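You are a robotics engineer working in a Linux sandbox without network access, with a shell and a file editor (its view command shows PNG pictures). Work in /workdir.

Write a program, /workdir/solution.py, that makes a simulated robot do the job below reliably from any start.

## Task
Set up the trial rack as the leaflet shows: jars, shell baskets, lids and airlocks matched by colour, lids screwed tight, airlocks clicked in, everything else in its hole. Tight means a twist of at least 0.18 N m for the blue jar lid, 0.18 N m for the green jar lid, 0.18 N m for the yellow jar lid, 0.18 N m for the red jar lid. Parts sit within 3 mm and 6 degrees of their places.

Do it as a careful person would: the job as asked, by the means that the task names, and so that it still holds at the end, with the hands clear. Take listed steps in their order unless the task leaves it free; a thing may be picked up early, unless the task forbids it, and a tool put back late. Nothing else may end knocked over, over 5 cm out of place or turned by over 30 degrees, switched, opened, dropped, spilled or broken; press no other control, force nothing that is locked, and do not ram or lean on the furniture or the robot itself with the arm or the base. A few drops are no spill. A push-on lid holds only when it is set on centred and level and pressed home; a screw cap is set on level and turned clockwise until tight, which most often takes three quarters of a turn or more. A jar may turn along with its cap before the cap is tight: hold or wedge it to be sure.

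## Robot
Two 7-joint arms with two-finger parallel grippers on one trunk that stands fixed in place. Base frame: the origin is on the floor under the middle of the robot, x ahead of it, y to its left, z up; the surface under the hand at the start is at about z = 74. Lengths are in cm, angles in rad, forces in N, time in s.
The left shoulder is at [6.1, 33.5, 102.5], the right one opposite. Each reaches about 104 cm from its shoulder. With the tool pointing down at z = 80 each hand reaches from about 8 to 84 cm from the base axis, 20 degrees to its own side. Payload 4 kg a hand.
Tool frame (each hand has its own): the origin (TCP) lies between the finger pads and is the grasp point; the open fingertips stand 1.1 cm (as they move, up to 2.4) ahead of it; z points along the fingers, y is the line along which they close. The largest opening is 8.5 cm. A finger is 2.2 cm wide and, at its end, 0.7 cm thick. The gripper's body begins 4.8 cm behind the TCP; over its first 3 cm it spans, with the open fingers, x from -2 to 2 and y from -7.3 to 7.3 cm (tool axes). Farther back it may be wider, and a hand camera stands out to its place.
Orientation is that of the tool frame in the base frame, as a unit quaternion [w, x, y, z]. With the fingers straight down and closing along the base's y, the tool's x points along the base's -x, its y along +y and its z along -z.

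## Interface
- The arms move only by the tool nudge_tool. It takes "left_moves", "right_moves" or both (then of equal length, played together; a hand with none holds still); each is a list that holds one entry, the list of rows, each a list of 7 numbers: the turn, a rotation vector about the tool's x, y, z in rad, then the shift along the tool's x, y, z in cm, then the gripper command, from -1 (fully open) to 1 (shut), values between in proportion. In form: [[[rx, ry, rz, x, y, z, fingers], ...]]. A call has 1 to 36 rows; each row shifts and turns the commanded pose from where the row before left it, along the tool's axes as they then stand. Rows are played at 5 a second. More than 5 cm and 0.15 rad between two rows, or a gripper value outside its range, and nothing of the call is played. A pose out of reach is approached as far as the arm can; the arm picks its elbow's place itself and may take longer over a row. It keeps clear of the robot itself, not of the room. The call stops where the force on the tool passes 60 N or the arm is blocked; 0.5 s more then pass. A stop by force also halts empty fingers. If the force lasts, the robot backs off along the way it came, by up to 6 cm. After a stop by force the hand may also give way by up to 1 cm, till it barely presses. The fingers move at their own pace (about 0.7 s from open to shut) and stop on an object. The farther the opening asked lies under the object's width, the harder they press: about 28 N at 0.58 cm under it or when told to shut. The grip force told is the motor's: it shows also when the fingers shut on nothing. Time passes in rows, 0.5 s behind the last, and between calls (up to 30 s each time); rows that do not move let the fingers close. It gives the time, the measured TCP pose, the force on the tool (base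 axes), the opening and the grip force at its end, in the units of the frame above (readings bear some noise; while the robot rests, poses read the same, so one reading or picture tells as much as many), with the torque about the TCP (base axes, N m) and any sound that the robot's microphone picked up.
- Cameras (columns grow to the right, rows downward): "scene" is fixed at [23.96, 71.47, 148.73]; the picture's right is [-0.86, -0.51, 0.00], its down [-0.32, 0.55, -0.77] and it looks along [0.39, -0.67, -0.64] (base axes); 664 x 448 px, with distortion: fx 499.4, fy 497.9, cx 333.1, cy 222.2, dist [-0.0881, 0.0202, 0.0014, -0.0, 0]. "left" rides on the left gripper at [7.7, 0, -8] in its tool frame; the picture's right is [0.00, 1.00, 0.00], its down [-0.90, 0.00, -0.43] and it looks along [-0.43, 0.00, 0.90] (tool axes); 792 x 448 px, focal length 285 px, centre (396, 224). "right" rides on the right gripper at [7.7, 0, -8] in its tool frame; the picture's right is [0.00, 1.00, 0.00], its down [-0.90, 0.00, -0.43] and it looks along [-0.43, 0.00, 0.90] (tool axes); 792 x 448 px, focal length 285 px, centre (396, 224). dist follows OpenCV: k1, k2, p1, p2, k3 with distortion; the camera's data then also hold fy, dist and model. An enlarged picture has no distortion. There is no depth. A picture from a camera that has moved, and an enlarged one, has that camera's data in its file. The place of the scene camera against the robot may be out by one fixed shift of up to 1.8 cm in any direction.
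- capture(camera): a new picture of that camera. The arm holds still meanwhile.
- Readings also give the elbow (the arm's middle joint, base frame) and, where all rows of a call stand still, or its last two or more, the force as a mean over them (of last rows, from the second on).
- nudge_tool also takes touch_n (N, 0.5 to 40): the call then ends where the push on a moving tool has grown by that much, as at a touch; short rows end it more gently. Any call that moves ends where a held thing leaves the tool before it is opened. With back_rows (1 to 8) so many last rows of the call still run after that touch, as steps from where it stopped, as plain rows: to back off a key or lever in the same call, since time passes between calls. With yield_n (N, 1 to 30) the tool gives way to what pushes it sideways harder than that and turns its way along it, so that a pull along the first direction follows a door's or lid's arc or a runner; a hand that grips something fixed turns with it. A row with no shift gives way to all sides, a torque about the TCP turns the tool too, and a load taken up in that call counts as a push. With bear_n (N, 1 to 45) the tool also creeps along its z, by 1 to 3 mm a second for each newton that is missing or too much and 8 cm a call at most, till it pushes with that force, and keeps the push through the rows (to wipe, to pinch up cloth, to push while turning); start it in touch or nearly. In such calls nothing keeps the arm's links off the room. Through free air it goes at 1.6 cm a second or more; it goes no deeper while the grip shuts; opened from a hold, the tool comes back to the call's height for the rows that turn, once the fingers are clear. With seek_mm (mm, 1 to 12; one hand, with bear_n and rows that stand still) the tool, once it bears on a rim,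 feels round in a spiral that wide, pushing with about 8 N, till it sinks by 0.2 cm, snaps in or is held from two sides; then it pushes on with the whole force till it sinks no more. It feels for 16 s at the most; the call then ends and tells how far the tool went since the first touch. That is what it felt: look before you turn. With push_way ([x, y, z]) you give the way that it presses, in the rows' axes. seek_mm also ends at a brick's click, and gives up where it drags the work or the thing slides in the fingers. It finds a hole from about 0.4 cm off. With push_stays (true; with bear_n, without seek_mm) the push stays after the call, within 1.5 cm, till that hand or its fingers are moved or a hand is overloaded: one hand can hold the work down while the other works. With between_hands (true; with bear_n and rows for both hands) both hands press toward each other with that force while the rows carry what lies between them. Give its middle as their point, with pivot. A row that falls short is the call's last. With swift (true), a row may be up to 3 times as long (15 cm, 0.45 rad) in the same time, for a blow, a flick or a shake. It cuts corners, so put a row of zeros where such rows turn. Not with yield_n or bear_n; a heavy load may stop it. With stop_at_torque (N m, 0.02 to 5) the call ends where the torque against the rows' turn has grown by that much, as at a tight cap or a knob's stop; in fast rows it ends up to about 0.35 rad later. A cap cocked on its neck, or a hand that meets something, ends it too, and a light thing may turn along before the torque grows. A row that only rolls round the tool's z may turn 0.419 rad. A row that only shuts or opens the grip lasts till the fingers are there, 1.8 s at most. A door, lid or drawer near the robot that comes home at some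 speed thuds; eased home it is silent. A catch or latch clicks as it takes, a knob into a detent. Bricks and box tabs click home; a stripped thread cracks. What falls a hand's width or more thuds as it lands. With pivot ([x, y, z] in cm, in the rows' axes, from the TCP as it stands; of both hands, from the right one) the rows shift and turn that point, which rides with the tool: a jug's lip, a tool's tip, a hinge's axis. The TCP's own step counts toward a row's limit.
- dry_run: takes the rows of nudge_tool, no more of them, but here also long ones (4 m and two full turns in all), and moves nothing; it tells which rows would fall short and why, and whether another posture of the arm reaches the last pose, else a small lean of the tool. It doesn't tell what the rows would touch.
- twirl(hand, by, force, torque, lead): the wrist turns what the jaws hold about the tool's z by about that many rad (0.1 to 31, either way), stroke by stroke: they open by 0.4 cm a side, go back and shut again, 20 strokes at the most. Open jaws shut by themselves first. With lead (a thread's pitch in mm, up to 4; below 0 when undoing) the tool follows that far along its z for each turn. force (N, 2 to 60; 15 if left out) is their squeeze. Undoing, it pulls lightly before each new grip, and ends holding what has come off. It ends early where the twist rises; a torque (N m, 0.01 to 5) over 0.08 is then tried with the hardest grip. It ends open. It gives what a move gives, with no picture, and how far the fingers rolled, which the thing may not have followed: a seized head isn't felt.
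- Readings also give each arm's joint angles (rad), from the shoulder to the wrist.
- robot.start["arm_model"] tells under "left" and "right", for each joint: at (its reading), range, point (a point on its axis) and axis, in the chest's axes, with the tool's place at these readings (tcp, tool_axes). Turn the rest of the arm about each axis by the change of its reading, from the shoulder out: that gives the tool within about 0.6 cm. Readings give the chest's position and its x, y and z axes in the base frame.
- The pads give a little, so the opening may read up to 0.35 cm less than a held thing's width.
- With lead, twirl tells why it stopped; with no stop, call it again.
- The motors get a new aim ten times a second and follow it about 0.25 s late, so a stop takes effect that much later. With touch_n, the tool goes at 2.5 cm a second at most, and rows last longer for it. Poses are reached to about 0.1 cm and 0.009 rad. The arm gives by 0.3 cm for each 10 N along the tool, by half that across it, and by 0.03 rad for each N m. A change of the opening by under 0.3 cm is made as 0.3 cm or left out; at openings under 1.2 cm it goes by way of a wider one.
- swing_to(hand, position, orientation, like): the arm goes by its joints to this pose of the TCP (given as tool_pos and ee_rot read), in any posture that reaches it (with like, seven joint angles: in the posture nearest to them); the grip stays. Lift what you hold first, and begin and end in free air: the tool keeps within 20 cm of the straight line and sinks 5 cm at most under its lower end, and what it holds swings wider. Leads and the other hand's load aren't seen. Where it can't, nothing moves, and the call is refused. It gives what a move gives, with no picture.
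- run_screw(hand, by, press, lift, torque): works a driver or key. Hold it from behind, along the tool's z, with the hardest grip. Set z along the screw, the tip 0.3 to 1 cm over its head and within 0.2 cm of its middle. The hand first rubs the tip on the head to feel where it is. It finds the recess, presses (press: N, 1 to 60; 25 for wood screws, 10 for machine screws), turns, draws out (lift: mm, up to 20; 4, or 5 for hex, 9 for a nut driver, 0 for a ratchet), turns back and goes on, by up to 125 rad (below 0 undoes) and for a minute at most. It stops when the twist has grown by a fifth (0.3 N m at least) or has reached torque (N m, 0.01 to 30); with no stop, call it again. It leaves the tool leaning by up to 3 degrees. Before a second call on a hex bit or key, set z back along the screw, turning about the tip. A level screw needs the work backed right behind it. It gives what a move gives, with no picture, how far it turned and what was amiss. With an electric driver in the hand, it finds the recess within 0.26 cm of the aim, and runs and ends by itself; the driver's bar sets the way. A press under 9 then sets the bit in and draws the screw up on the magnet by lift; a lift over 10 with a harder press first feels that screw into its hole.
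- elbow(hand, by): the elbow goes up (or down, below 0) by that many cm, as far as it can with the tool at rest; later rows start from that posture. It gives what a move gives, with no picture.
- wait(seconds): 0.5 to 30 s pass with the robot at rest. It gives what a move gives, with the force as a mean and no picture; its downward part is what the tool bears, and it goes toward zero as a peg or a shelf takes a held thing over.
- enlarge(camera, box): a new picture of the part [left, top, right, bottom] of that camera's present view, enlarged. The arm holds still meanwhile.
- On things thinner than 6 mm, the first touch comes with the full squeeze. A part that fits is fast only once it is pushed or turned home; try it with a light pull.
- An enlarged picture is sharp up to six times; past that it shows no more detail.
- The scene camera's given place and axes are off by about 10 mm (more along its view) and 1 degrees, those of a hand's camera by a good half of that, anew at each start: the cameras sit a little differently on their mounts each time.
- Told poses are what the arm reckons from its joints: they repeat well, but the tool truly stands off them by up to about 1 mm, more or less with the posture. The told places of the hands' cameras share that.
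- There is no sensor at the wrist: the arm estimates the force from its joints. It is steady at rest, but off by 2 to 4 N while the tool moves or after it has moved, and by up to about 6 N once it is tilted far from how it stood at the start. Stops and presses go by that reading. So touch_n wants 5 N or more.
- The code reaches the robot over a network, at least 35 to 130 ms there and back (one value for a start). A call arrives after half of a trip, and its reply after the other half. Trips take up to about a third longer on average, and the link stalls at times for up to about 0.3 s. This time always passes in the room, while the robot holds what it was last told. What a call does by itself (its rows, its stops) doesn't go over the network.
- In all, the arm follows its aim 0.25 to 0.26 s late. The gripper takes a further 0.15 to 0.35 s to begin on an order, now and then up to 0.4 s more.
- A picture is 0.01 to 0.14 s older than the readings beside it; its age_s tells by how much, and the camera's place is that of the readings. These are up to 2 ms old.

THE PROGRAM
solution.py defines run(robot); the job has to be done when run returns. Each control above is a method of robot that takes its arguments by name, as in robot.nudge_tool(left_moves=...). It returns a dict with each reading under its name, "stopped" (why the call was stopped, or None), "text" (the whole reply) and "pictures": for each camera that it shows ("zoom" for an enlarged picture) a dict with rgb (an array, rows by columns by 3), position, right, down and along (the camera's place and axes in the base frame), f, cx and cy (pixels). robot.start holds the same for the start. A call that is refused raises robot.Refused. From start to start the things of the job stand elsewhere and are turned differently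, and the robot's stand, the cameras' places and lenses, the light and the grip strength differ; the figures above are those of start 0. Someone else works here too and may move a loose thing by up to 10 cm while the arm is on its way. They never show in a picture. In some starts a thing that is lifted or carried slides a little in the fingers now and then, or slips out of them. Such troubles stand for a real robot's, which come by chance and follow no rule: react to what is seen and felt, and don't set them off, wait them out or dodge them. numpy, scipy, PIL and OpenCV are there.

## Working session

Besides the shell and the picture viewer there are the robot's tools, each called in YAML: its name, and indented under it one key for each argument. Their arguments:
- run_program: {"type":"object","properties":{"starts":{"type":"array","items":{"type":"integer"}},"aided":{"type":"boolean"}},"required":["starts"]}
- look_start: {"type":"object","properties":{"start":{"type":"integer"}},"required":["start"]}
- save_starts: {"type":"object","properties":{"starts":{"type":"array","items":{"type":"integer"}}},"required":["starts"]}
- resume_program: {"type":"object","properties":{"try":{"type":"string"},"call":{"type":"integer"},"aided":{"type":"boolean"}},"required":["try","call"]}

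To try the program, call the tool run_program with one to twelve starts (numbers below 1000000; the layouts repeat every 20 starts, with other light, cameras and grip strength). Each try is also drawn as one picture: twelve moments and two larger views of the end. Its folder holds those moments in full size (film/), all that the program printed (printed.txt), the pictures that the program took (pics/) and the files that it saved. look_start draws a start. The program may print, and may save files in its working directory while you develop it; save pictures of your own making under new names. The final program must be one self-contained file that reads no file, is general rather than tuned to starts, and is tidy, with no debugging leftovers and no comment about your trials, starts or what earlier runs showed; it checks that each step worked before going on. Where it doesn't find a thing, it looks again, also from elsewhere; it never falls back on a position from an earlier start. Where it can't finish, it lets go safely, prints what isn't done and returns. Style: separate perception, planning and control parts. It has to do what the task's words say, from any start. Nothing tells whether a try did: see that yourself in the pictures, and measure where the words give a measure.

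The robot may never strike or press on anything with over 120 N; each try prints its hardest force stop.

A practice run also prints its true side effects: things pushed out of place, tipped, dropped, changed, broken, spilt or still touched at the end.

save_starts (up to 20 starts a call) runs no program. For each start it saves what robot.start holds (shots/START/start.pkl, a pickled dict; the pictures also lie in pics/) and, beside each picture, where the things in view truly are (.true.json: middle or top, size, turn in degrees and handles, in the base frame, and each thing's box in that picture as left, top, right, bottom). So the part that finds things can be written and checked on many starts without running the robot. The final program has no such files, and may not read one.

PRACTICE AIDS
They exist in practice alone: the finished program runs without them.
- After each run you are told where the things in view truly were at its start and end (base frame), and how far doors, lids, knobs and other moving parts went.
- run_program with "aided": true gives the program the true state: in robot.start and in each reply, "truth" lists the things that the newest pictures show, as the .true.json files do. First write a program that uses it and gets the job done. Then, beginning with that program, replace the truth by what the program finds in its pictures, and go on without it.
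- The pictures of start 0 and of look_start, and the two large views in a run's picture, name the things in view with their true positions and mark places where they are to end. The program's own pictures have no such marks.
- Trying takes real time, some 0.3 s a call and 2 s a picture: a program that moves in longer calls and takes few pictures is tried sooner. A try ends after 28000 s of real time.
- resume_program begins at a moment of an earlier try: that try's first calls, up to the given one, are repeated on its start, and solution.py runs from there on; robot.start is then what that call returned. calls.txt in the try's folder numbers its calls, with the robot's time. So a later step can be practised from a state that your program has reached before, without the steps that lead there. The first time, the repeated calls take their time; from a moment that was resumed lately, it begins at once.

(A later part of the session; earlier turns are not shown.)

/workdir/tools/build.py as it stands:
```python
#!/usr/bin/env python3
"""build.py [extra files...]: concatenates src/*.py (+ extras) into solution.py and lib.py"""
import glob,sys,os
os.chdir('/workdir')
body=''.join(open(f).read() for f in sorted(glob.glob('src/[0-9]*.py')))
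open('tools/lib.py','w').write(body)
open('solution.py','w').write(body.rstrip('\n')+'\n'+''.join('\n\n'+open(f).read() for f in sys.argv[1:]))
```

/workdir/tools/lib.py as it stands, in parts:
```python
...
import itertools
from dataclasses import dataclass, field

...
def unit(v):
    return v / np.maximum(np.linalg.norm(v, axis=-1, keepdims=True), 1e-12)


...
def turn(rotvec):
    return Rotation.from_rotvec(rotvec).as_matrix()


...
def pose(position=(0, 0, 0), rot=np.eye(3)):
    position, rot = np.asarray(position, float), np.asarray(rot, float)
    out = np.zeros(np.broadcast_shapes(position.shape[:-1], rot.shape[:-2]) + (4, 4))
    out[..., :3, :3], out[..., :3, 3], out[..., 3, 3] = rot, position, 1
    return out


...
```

View /tmp/a.png

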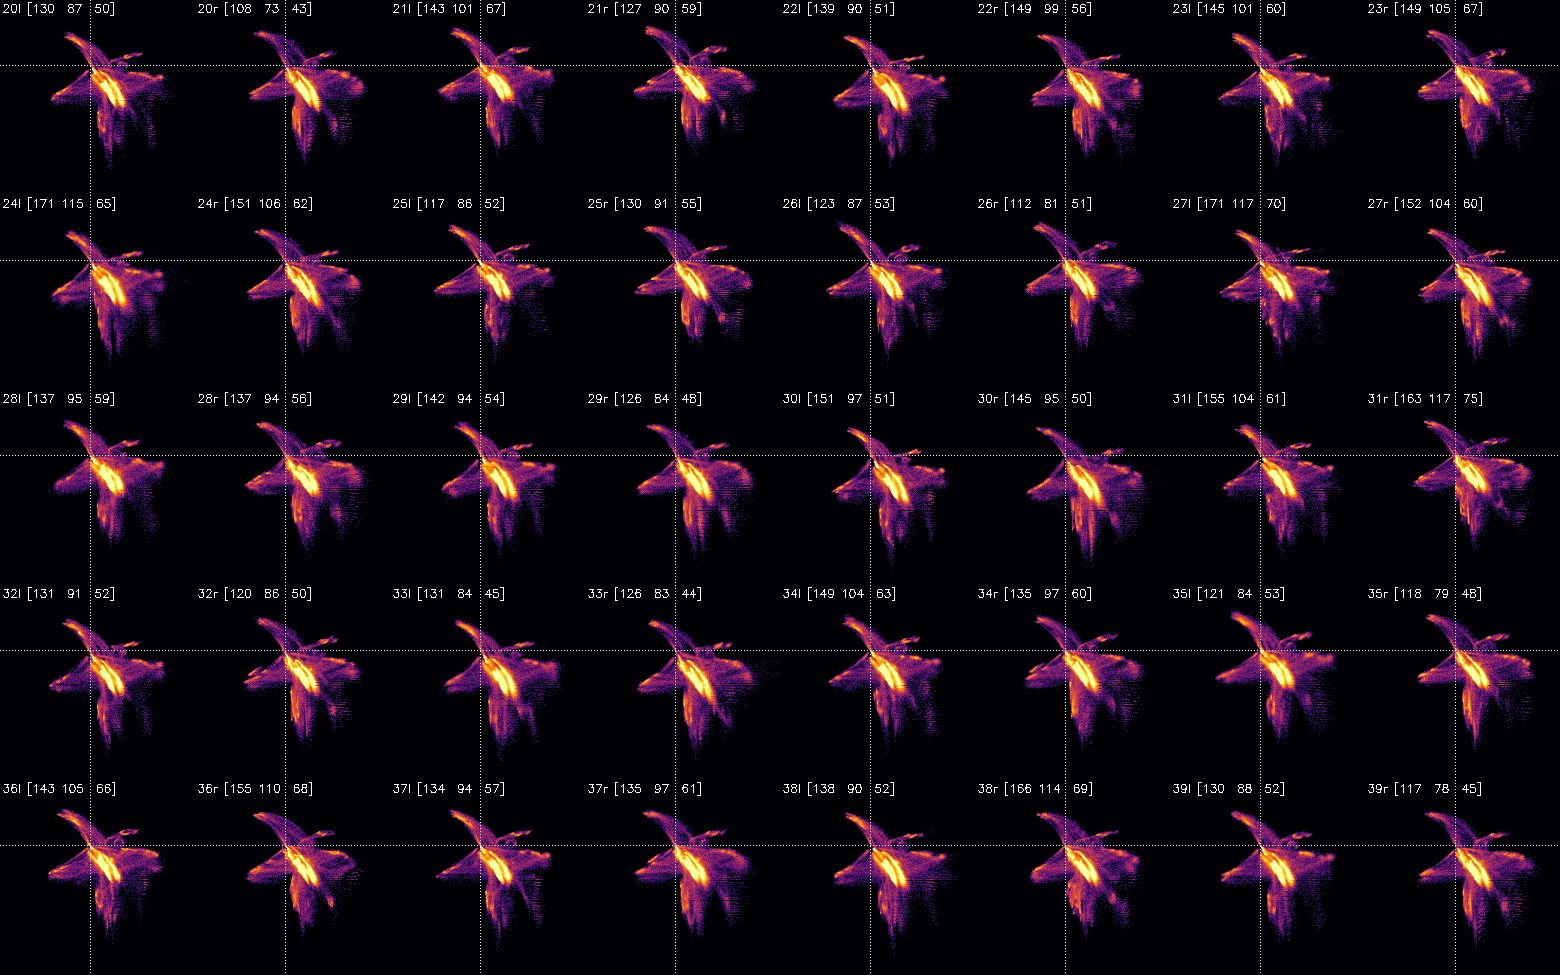

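View /tmp/b.png

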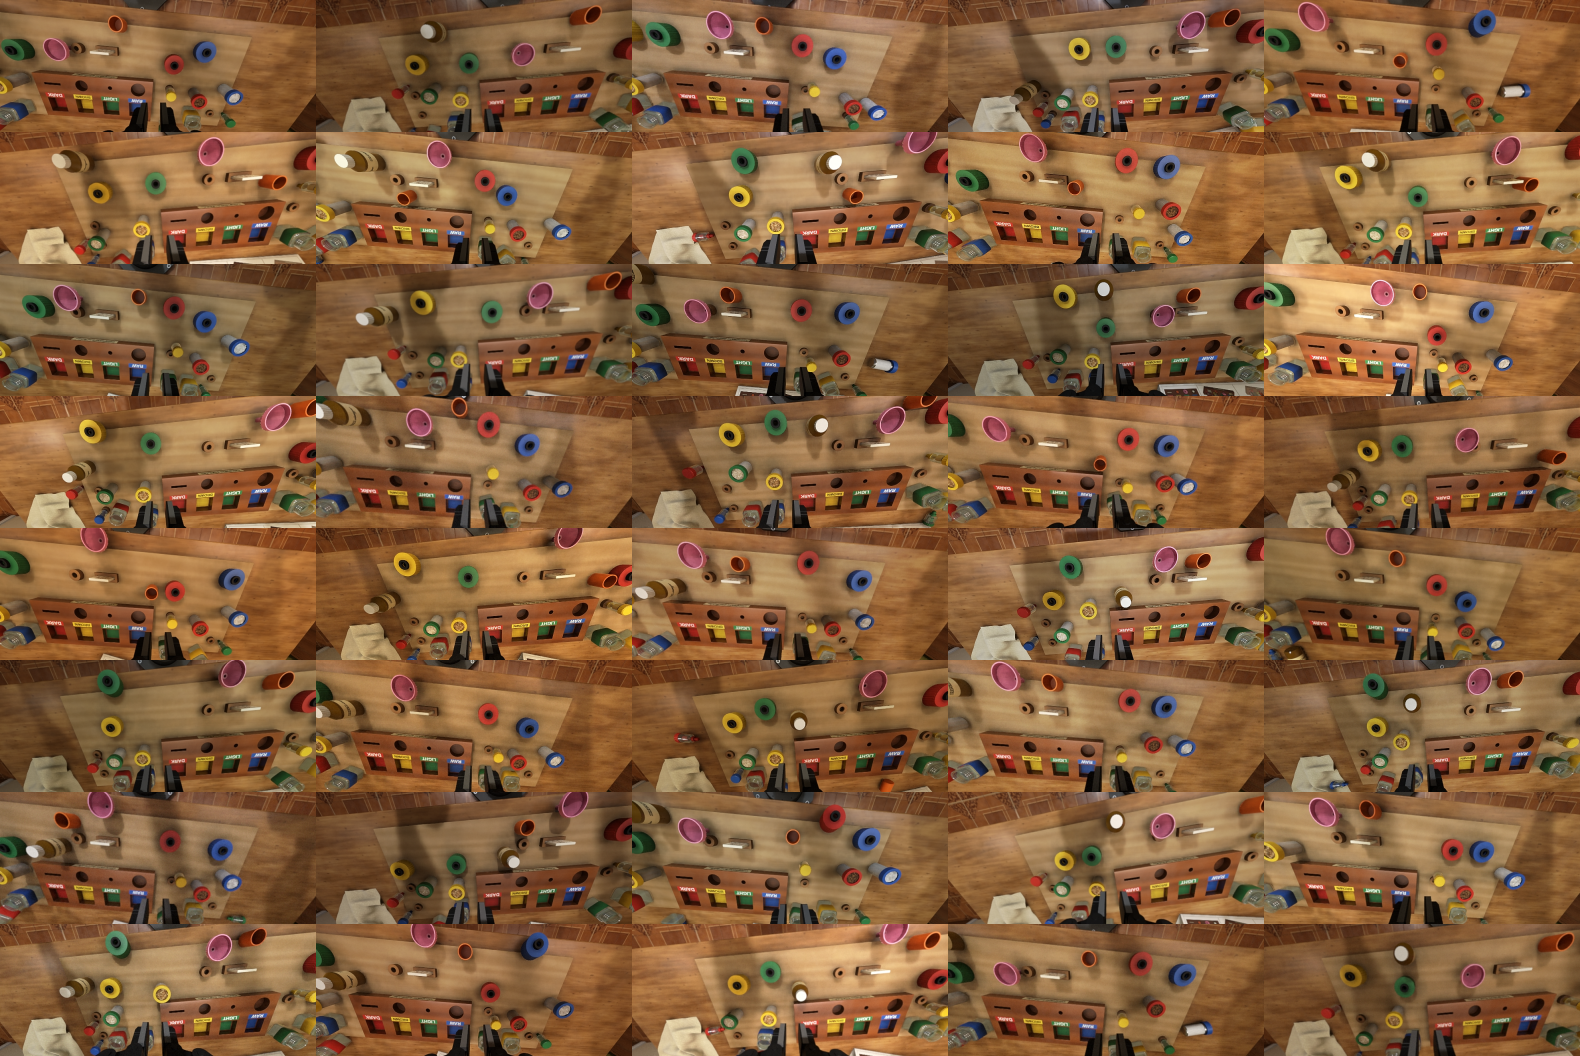

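```bash
cd /workdir && cat > src/20_models.py <<'EOF'

# ======================================================================================================
# Models of the things
# ======================================================================================================

COLOURS = ("blue", "green", "yellow", "red")

# What a pixel can be taken for. HIDDEN pixels tell nothing.
WOOD, BLUE, GREEN, YELLOW, RED, PINK, ORANGE, AMBER, PALE, BLACK, HIDDEN = range(11)
# Further paints of a model's faces. OWN stands for the colour that tells a thing from the others of its kind.
GLASS, CREAM, PLAIN, ANY, OWN = range(11, 16)
COLOUR_LABEL = dict(zip(COLOURS, (BLUE, GREEN, YELLOW, RED)))


@dataclass
class Edges:
    """Points on a model's visible edges, each with the edge's way, the way into its painted side and that paint."""
    points: np.ndarray
    along: np.ndarray
    inward: np.ndarray
    paints: np.ndarray

    def only(self, keep):
        return Edges(self.points[keep], self.along[keep], self.inward[keep], self.paints[keep])

    @staticmethod
    def joined(parts):
        return Edges(*(np.concatenate(column) for column in zip(*map(astuple, parts))))


def disc(radius, z, paint=ANY):
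    return radius, radius, radius, z, paint


def box_distance(points, low, high):
    excess = np.maximum(low - points, points - high)
    return np.linalg.norm(np.maximum(excess, 0), axis=-1) + np.minimum(excess.max(-1), 0)


class Shape:
    """A solid made of rings about its z axis, from its foot up.

    A ring is a rounded rectangle: half its length, half its width, its corner radius, its height, and the
    paint of the face that leads from it to the next ring.
    """

    CELL, REACH = 0.05, 4.0

    def __init__(self, *rings, patches=220):
        rings = np.array([disc(0, rings[0][3], rings[0][4]), *rings, disc(0, rings[-1][3])], float)
        self.height = rings[-1, 3]
        self.paints = rings[:-1, 4].astype(int)
        cores = rings[:, :2] - rings[:, 2:3]
        self.core = cores.max(0)
        self.round = not self.core.any()
        signs, angles = self._outline()
        self.outward = np.c_[np.cos(angles), np.sin(angles), 0 * angles]
        self.vertices = rings[:, 2, None, None] * self.outward + rings[:, 3, None, None] * Z
        self.vertices[..., :2] += cores[:, None] * signs
        self.slopes = np.diff(self.vertices, axis=0)
        self.normals = unit(self.slopes[..., 2:] * self.outward - np.sum(self.slopes * self.outward, -1)[..., None] * Z)
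        self.middle = self.height / 2 * Z
        self.radius = np.linalg.norm(self.vertices - self.middle, axis=-1).max()
        self.skin = np.unique(self.vertices[:, ::2].reshape(-1, 3).round(2), axis=0)
        self._scatter_patches(patches)
        self._tabulate_distances(rings)

    def _outline(self):
        if self.round:
            return np.zeros((48, 2)), np.linspace(0, 2 * np.pi, 48, endpoint=False)
        signs = np.r_[np.c_[np.ones(8), np.linspace(-0.85, 0.85, 8)], np.ones((6, 2))]
        angles = np.r_[np.zeros(8), np.linspace(0, np.pi / 2, 6)]
        quarters = np.arange(4) * np.pi / 2
        return (np.concatenate([signs @ turn(q * Z)[:2, :2].T for q in quarters]),
                np.concatenate([angles + q for q in quarters]))

    def _scatter_patches(self, count):
        """Small patches of equal area that cover the painted faces."""
        sides = np.roll(self.vertices, -1, axis=1) - self.vertices
        areas = np.linalg.norm(np.cross(self.slopes, (sides[1:] + sides[:-1]) / 2), axis=-1)
        areas[self.paints == ANY] = 0
        shares = (np.arange(count) + 0.5) / count
        face, place = np.unravel_index(np.searchsorted(np.cumsum(areas) / areas.sum(), shares), areas.shape)
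        low, high = (np.linalg.norm(sides[face + k, place], axis=1) ** 2 for k in (0, 1))
        up, around = (np.arange(count) * step % 1 for step in (0.618034, 0.754878))
        up = (up * (np.sqrt(low) + np.sqrt(high)) / (np.sqrt(low) + np.sqrt(low + up * (high - low)) + 1e-9))[:, None]
        self.patches = (self.vertices[face, place] + up * self.slopes[face, place]
                        + around[:, None] * ((1 - up) * sides[face, place] + up * sides[face + 1, place]))
        self.patch_normals = self.normals[face, place] * areas.sum() / count
        self.patch_paints = self.paints[face]

    def _tabulate_distances(self, rings):
        widths = np.maximum(rings[:, 0] - self.core[0], 0)
        inside = np.zeros((int((self.height + 2 * self.REACH) / self.CELL),
                           int((widths.max() + self.REACH) / self.CELL)), np.uint8)
        corners = np.c_[widths, rings[:, 3] + self.REACH] / self.CELL
        cv2.fillPoly(inside, [corners.round().astype(np.int32)], 1)
        self.distances = self.CELL * (ndimage.distance_transform_edt(1 - inside) - ndimage.distance_transform_edt(inside))

    def distance(self, points):
        """From the surface, below zero inside; it levels off at REACH."""
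        out = np.linalg.norm(np.maximum(np.abs(points[..., :2]) - self.core, 0), axis=-1)
        rows = np.clip((points[..., 2] + self.REACH) / self.CELL + 0.5, 0, self.distances.shape[0] - 1)
        columns = np.minimum(out / self.CELL + 0.5, self.distances.shape[1] - 1)
        return self.distances[rows.astype(int), columns.astype(int)]

    def edges(self, eye):
        """Outlines and borders between paints, as seen from a point in the shape's own frame."""
        facing = np.sum(self.normals * (eye - self.vertices[:-1]), -1)
        seen, found = facing > 0, []
        for face, paint in enumerate(self.paints):
            if paint in (ANY, GLASS):
                continue
            for ring, other, way in ((face, face - 1, 1), (face + 1, face + 1, -1)):
                if 0 <= other < len(self.paints):
                    on = seen[face] & (~seen[other] | (self.paints[other] != paint))
                    found.append(Edges(self.vertices[ring, on], np.cross(Z, self.outward[on]),
                                       way * self.slopes[face, on], np.full(on.sum(), paint)))
            for place in np.flatnonzero(seen[face] != np.roll(seen[face], -1)):
                pair = [place, (place + 1) % seen.shape[1]]
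                blend = facing[face, pair[::-1]] * [1, -1] / np.diff(facing[face, pair])
                foot, slope, normal = (blend @ part[face, pair] for part in (self.vertices, self.slopes, self.normals))
                count = int(np.linalg.norm(slope) / 0.3)
                found.append(Edges(foot + np.outer((np.arange(count) + 0.5) / max(count, 1), slope),
                                   np.tile(slope, (count, 1)), np.tile(-normal, (count, 1)), np.full(count, paint)))
        edges = Edges.joined(found)
        return edges.only(~self.hides(edges.points, eye, -0.09))

    def hides(self, points, eye, margin):
        """Whether the lines of sight to the points pass nearer to the shape than the margin."""
        ways = unit(eye - points)
        nearest = np.sum((self.middle - points) * ways, 1)
        steps = np.maximum(nearest[:, None] + np.linspace(-self.radius, self.radius, 40), 0)
        return self.distance(points[:, None] + steps[..., None] * ways[:, None]).min(1) < margin


@dataclass(frozen=True, eq=False)
class Kind:
    """A kind of part: its shape, where it is gripped, and how high its foot is over the rack's top."""
    name: str
    shape: Shape
    width: float                # between the pads
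    grip_heights: tuple         # over the foot, the best first
    entry: float                # where it first meets what takes it
    seat: float                 # where it comes to rest
    likeness: int = 0           # times that it looks the same in one turn; 0 if round


JAR = Kind("jar", Shape(
    (2.2, 2.2, 0.7, 0, GLASS), (2.5, 2.5, 1.0, 0.3, GLASS), (2.53, 2.53, 1.03, 2.8, OWN), (2.53, 2.53, 1.03, 5.6, GLASS),
    (2.5, 2.5, 1.0, 6.0, GLASS), disc(2.15, 6.3, GLASS), disc(2.15, 8.0), patches=400),
    width=5.0, grip_heights=(5.0,), entry=0.0, seat=-2.2, likeness=4)
BASKET = Kind("basket", Shape(
    disc(1.4, 0), disc(1.7, 0.3), disc(1.7, 0.6, PALE), disc(1.7, 5.4), disc(1.7, 5.8, OWN), disc(2.2, 5.8, OWN),
    disc(2.2, 7.2, OWN), disc(1.55, 7.2)),
    width=4.4, grip_heights=(6.7,), entry=5.8, seat=0.0)
LID = Kind("lid", Shape(
    disc(2.7, 0, OWN), disc(2.7, 3.1, OWN), disc(1.1, 3.1, BLACK), disc(1.1, 3.8, BLACK)),
    width=5.4, grip_heights=(2.0,), entry=7.2, seat=5.25)
AIRLOCK = Kind("airlock", Shape(
    disc(0.38, 0, OWN), disc(0.5, 0.12, OWN), disc(0.5, 1.0, OWN), disc(0.8, 1.0, OWN), disc(0.8, 1.7, GLASS),
    disc(1.0, 1.7, GLASS), disc(1.4, 2.15, GLASS), disc(1.4, 5.0, OWN), disc(1.48, 5.0, OWN), disc(1.48, 6.0, OWN),
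    disc(1.33, 6.2, OWN)),
    width=3.0, grip_heights=(5.4,), entry=8.4, seat=7.4)
FUNNEL = Kind("funnel", Shape(
    disc(0.55, 0, OWN), disc(0.55, 2.0, OWN), disc(0.9, 2.0, OWN), disc(0.9, 2.3, OWN), disc(2.6, 4.7, OWN),
    disc(2.6, 5.8, OWN)),
    width=5.2, grip_heights=(5.25,), entry=0.0, seat=-2.0)
BOTTLE = Kind("bottle", Shape(
    disc(1.8, 0, OWN), disc(2.1, 0.3, OWN), disc(2.1, 2.8, CREAM), disc(2.1, 5.8, OWN), disc(2.1, 6.4, OWN),
    disc(1.0, 8.0, PALE), disc(1.12, 8.0, PALE), disc(1.12, 9.5, PALE)),
    width=4.2, grip_heights=(5.4,), entry=0.0, seat=-2.2)
MARKER = Kind("marker", Shape(
    (0.3, 2.25, 0.1, 0), (0.3, 2.25, 0.1, 1.0, OWN), (0.3, 2.25, 0.1, 6.0, OWN)),
    width=4.5, grip_heights=(5.0,), entry=0.0, seat=-2.2, likeness=2)
CUP = Kind("cup", Shape(
    disc(1.45, 0, OWN), disc(1.7, 0.25, OWN), disc(1.7, 4.6, OWN)),
    width=3.4, grip_heights=(3.9,), entry=0.0, seat=-2.2)


class Rack:
    """The rack on its board. Its origin is the middle of its top; the jars' pockets lie towards +x."""

    HALF = np.array([7.5, 17.5])
    BOARD, TABLE = -3.0, -3.9
    POCKETS = {colour: np.array([3.1, 12.75 - 8.5 * k, 0]) for k, colour in enumerate(COLOURS)}
    HOLES = {kind: np.array([-4.3, 13.0 - 8.5 * k, 0]) for k, kind in enumerate((BOTTLE, FUNNEL, CUP, MARKER))}
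    LABEL_OFFSET, LABEL_HALF = np.array([-3.6, 0, 0]), np.array([0.7, 2.82])

    def __init__(self):
        borders = [self._rectangle(0 * X, self.HALF, ANY), self._rectangle(self.HOLES[MARKER], (0.375, 2.35), ANY)]
        patches = []
        for colour, pocket in self.POCKETS.items():
            label, paint = pocket + self.LABEL_OFFSET, COLOUR_LABEL[colour]
            borders += [self._rectangle(pocket, (2.6, 2.6), ANY), self._rectangle(label, self.LABEL_HALF, paint)]
            for across in (-2.3, 0, 2.3):
                patches += [(*(label + [along, across, 0]), paint) for along in (-0.45, 0.45)]
                patches += [(*(label + [-1.3, across, 0]), PLAIN), (*(pocket + [across / 2, across / 2, -2.2]), paint),
                            (*(label + [across / 4, 3.6, 0]), PLAIN), (*(label + [across / 4, -3.6, 0]), PLAIN)]
        for kind, radius in ((BOTTLE, 2.2), (FUNNEL, 0.625), (CUP, 1.8)):
            angles = np.linspace(0, 2 * np.pi, int(radius * 14), endpoint=False)
            out = np.c_[np.cos(angles), np.sin(angles), 0 * angles]
            borders.append(Edges(self.HOLES[kind] + radius * out, np.cross(Z, out), -out, np.full(len(out), ANY)))
        self.borders = Edges.joined(borders)
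        patches = np.array(patches)
        self.patches, self.patch_paints = patches[:, :3], patches[:, 3].astype(int)
        self.patch_normals = np.tile(Z, (len(patches), 1))

    @staticmethod
    def _rectangle(middle, half, paint):
        sides = []
        for out, along in ((X, Y), (-X, Y), (Y, X), (-Y, X)):
            length = along[:2] @ half - 0.25
            places = np.linspace(-length, length, 2 + int(length * 3))
            sides.append(Edges(middle + out * abs(out[:2] @ half) + np.outer(places, along), np.tile(along, (len(places), 1)),
                               np.tile(-out, (len(places), 1)), np.full(len(places), paint)))
        return Edges.joined(sides)

    def edges(self, eye):
        return self.borders


class Gripper:
    """The hand as boxes in the tool frame."""

    MAX_OPENING = 8.5
    CAMERA = pose([7.73, 0, -8.04], [[0, -0.9027, -0.4303], [1, 0, 0], [0, -0.4303, 0.9027]])

    @staticmethod
    def tip(opening):
        """How far the fingertips stand ahead of the TCP."""
        return np.sqrt(5.7 ** 2 - (opening / 2 - 0.62) ** 2) - 3.29

    @classmethod
    def finger_boxes(cls, opening):
        half, tip = opening / 2, cls.tip(opening)
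        one = np.array([[[-1.1, half, tip - 3.8], [1.1, half + 0.75, tip]],
                        [[-0.7, half, tip - 4.2], [0.7, half + 1.4, tip - 0.6]],
                        [[-1.4, half - 0.1, tip - 5.0], [1.4, half + 2.0, tip - 3.8]],
                        [[-1.9, 0.0, -9.4], [1.9, half + 3.1, tip - 4.5]]])
        return np.concatenate([one, np.sort(one * [1, -1, 1], axis=1)])
EOF
sed -i 's/^from dataclasses import dataclass, field/from dataclasses import astuple, dataclass, field/' src/00_head.py
cat > src/30_perception.py <<'EOF'

# ======================================================================================================
# Perception
# ======================================================================================================

def label_pixels(rgb, balance):
    """Sorts the pixels by their colour; balance holds the camera's gains for red, green and blue."""
    red, green, blue = cv2.split(cv2.GaussianBlur(rgb, (0, 0), 0.6) * balance + 4)
    warm, cool = np.log(red / green), np.log(blue / green)
    light = np.maximum(np.maximum(red, green), blue)
    tests = (
        (BLACK, (light < 22) | ((light < 48) & (np.hypot(warm - 0.05, cool + 0.08) < 0.27))),
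        (BLUE, (cool - warm > 0.3) & (cool > 0.12)),
        (GREEN, (warm < -0.17) & (cool < 0.12)),
        (PINK, (warm > 0.35) & (cool > 0.08)),
        (RED, (warm > 0.92) & (cool > -0.55)),
        (ORANGE, (warm > 0.76) & (cool < -0.6)),
        (YELLOW, (warm < 0.46) & (cool < -0.55 - 1.2 * np.maximum(warm, 0.1))),
        (AMBER, (warm >= 0.46) & (cool < -1.1)),
        (PALE, (warm < 0.2) & (cool > -0.36)),
    )
    return np.select([test for _, test in tests], [label for label, _ in tests], WOOD).astype(np.uint8)


def wood_balance(pictures):
    """Gains that give the wood, which fills most of these pictures, its usual colour."""
    pixels = np.concatenate([rgb[:250:3, ::3].reshape(-1, 3) for rgb in pictures])
    return (np.array([140, 96, 57]) / np.median(pixels, axis=0)).astype(np.float32)
EOF
python3 tools/build.py && cat > tools/lab.py <<'EOF'
import sys,glob,time; sys.path.insert(0,'tools')
t=time.time()
from lib import *
print('import',time.time()-t)
PAL=np.array([[60,60,60],[255,80,0],[0,200,0],[0,255,255],[0,0,255],[200,120,255],[0,130,255],[0,70,120],[255,255,255],[0,0,0],[120,0,120]],np.uint8)
def load(f): return cv2.imread(f)[:,:,::-1].astype(np.float32)
if __name__=='__main__':
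    rows=[]
    for a in sys.argv[1:]:
        st,h,k=a.split(':'); r=glob.glob(f'runs/0{st}' if '_' in st else f'runs/00[789]_start{st}')[0]; h={'l':'left','r':'right'}[h]
        fs=sorted(glob.glob(f'{r}/pics/*_{h}.png'))
        bal=wood_balance([load(f) for f in fs[1:4]])
        f=fs[int(k)]; t=time.time(); L=label_pixels(load(f),bal); print(time.time()-t)
        rows.append(np.hstack([cv2.imread(f),PAL[L]])[:380])
    cv2.imwrite('/tmp/a.png',np.vstack(rows))
EOF
python3 tools/lab.py 20:r:1 27:l:1 33:r:2 26:l:2
```

```text
Traceback (most recent call last):
  File "/workdir/tools/lab.py", line 3, in <module>
    from lib import *
  File "/workdir/tools/lib.py", line 256, in <module>
    MARKER = Kind("marker", Shape(
                            ~~~~~^
  File "/workdir/tools/lib.py", line 133, in __init__
    rings = np.array([disc(0, rings[0][3], rings[0][4]), *rings, disc(0, rings[-1][3])], float)
                                           ~~~~~~~~^^^
IndexError: tuple index out of range
```

View /tmp/a.png

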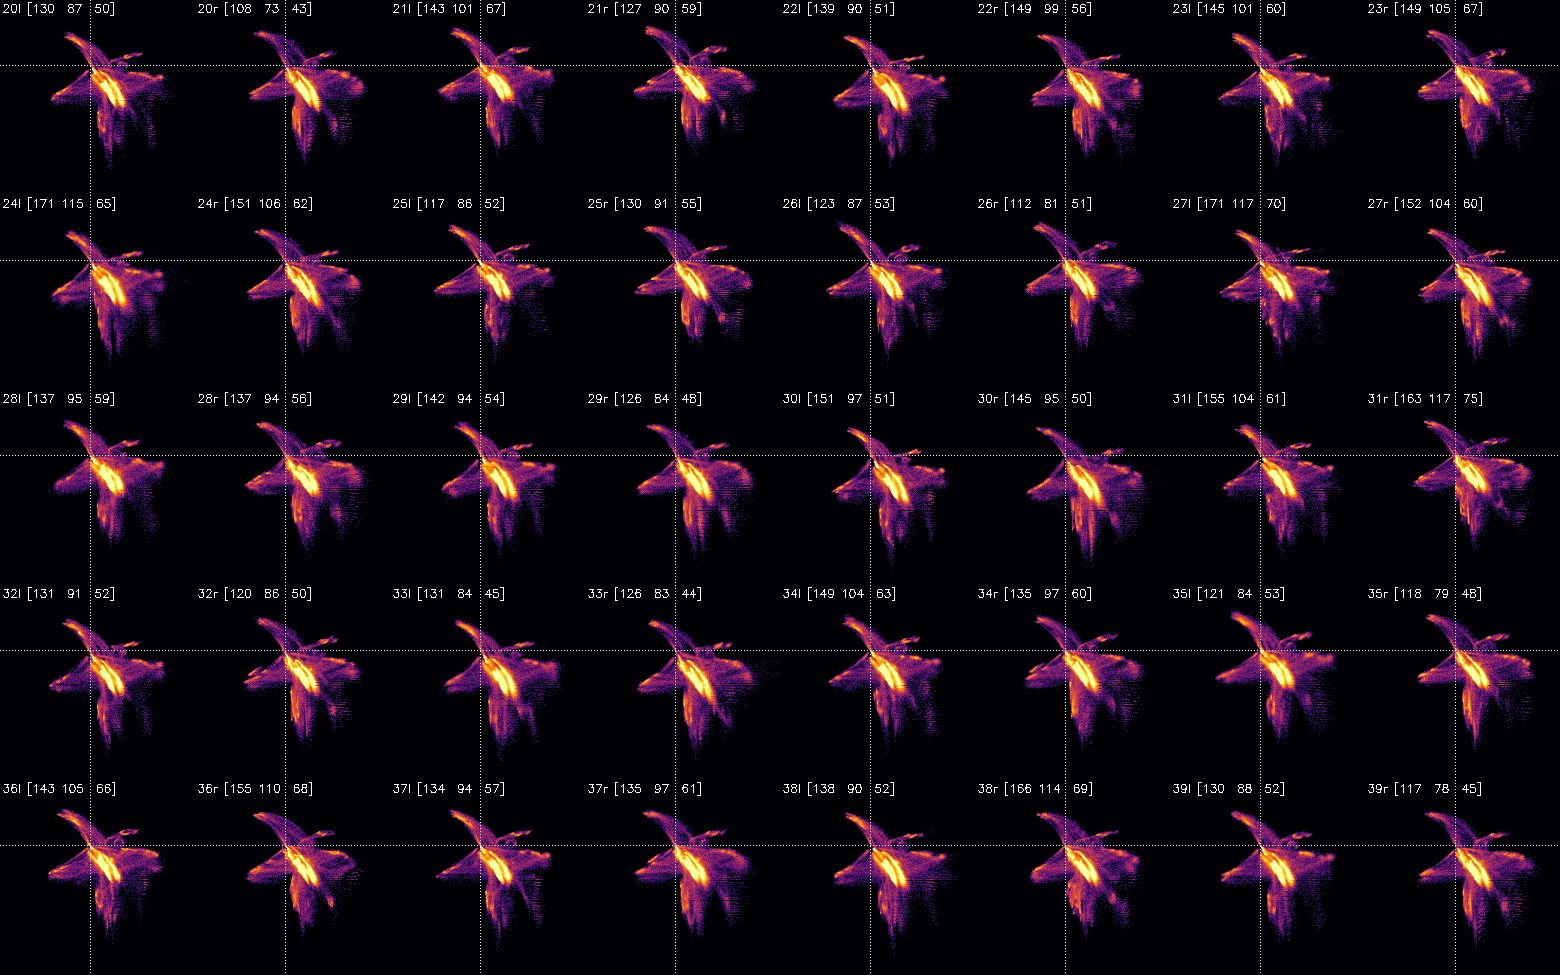

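```bash
cd /workdir && sed -i 's/(0.3, 2.25, 0.1, 0), (0.3/(0.3, 2.25, 0.1, 0, ANY), (0.3/' src/20_models.py && python3 tools/build.py && python3 tools/lab.py 20:r:1 27:l:1 33:r:2 26:l:2
```

```text
import 0.5139257907867432
0.04417252540588379
0.04126095771789551
0.03935647010803223
0.04245734214782715
```

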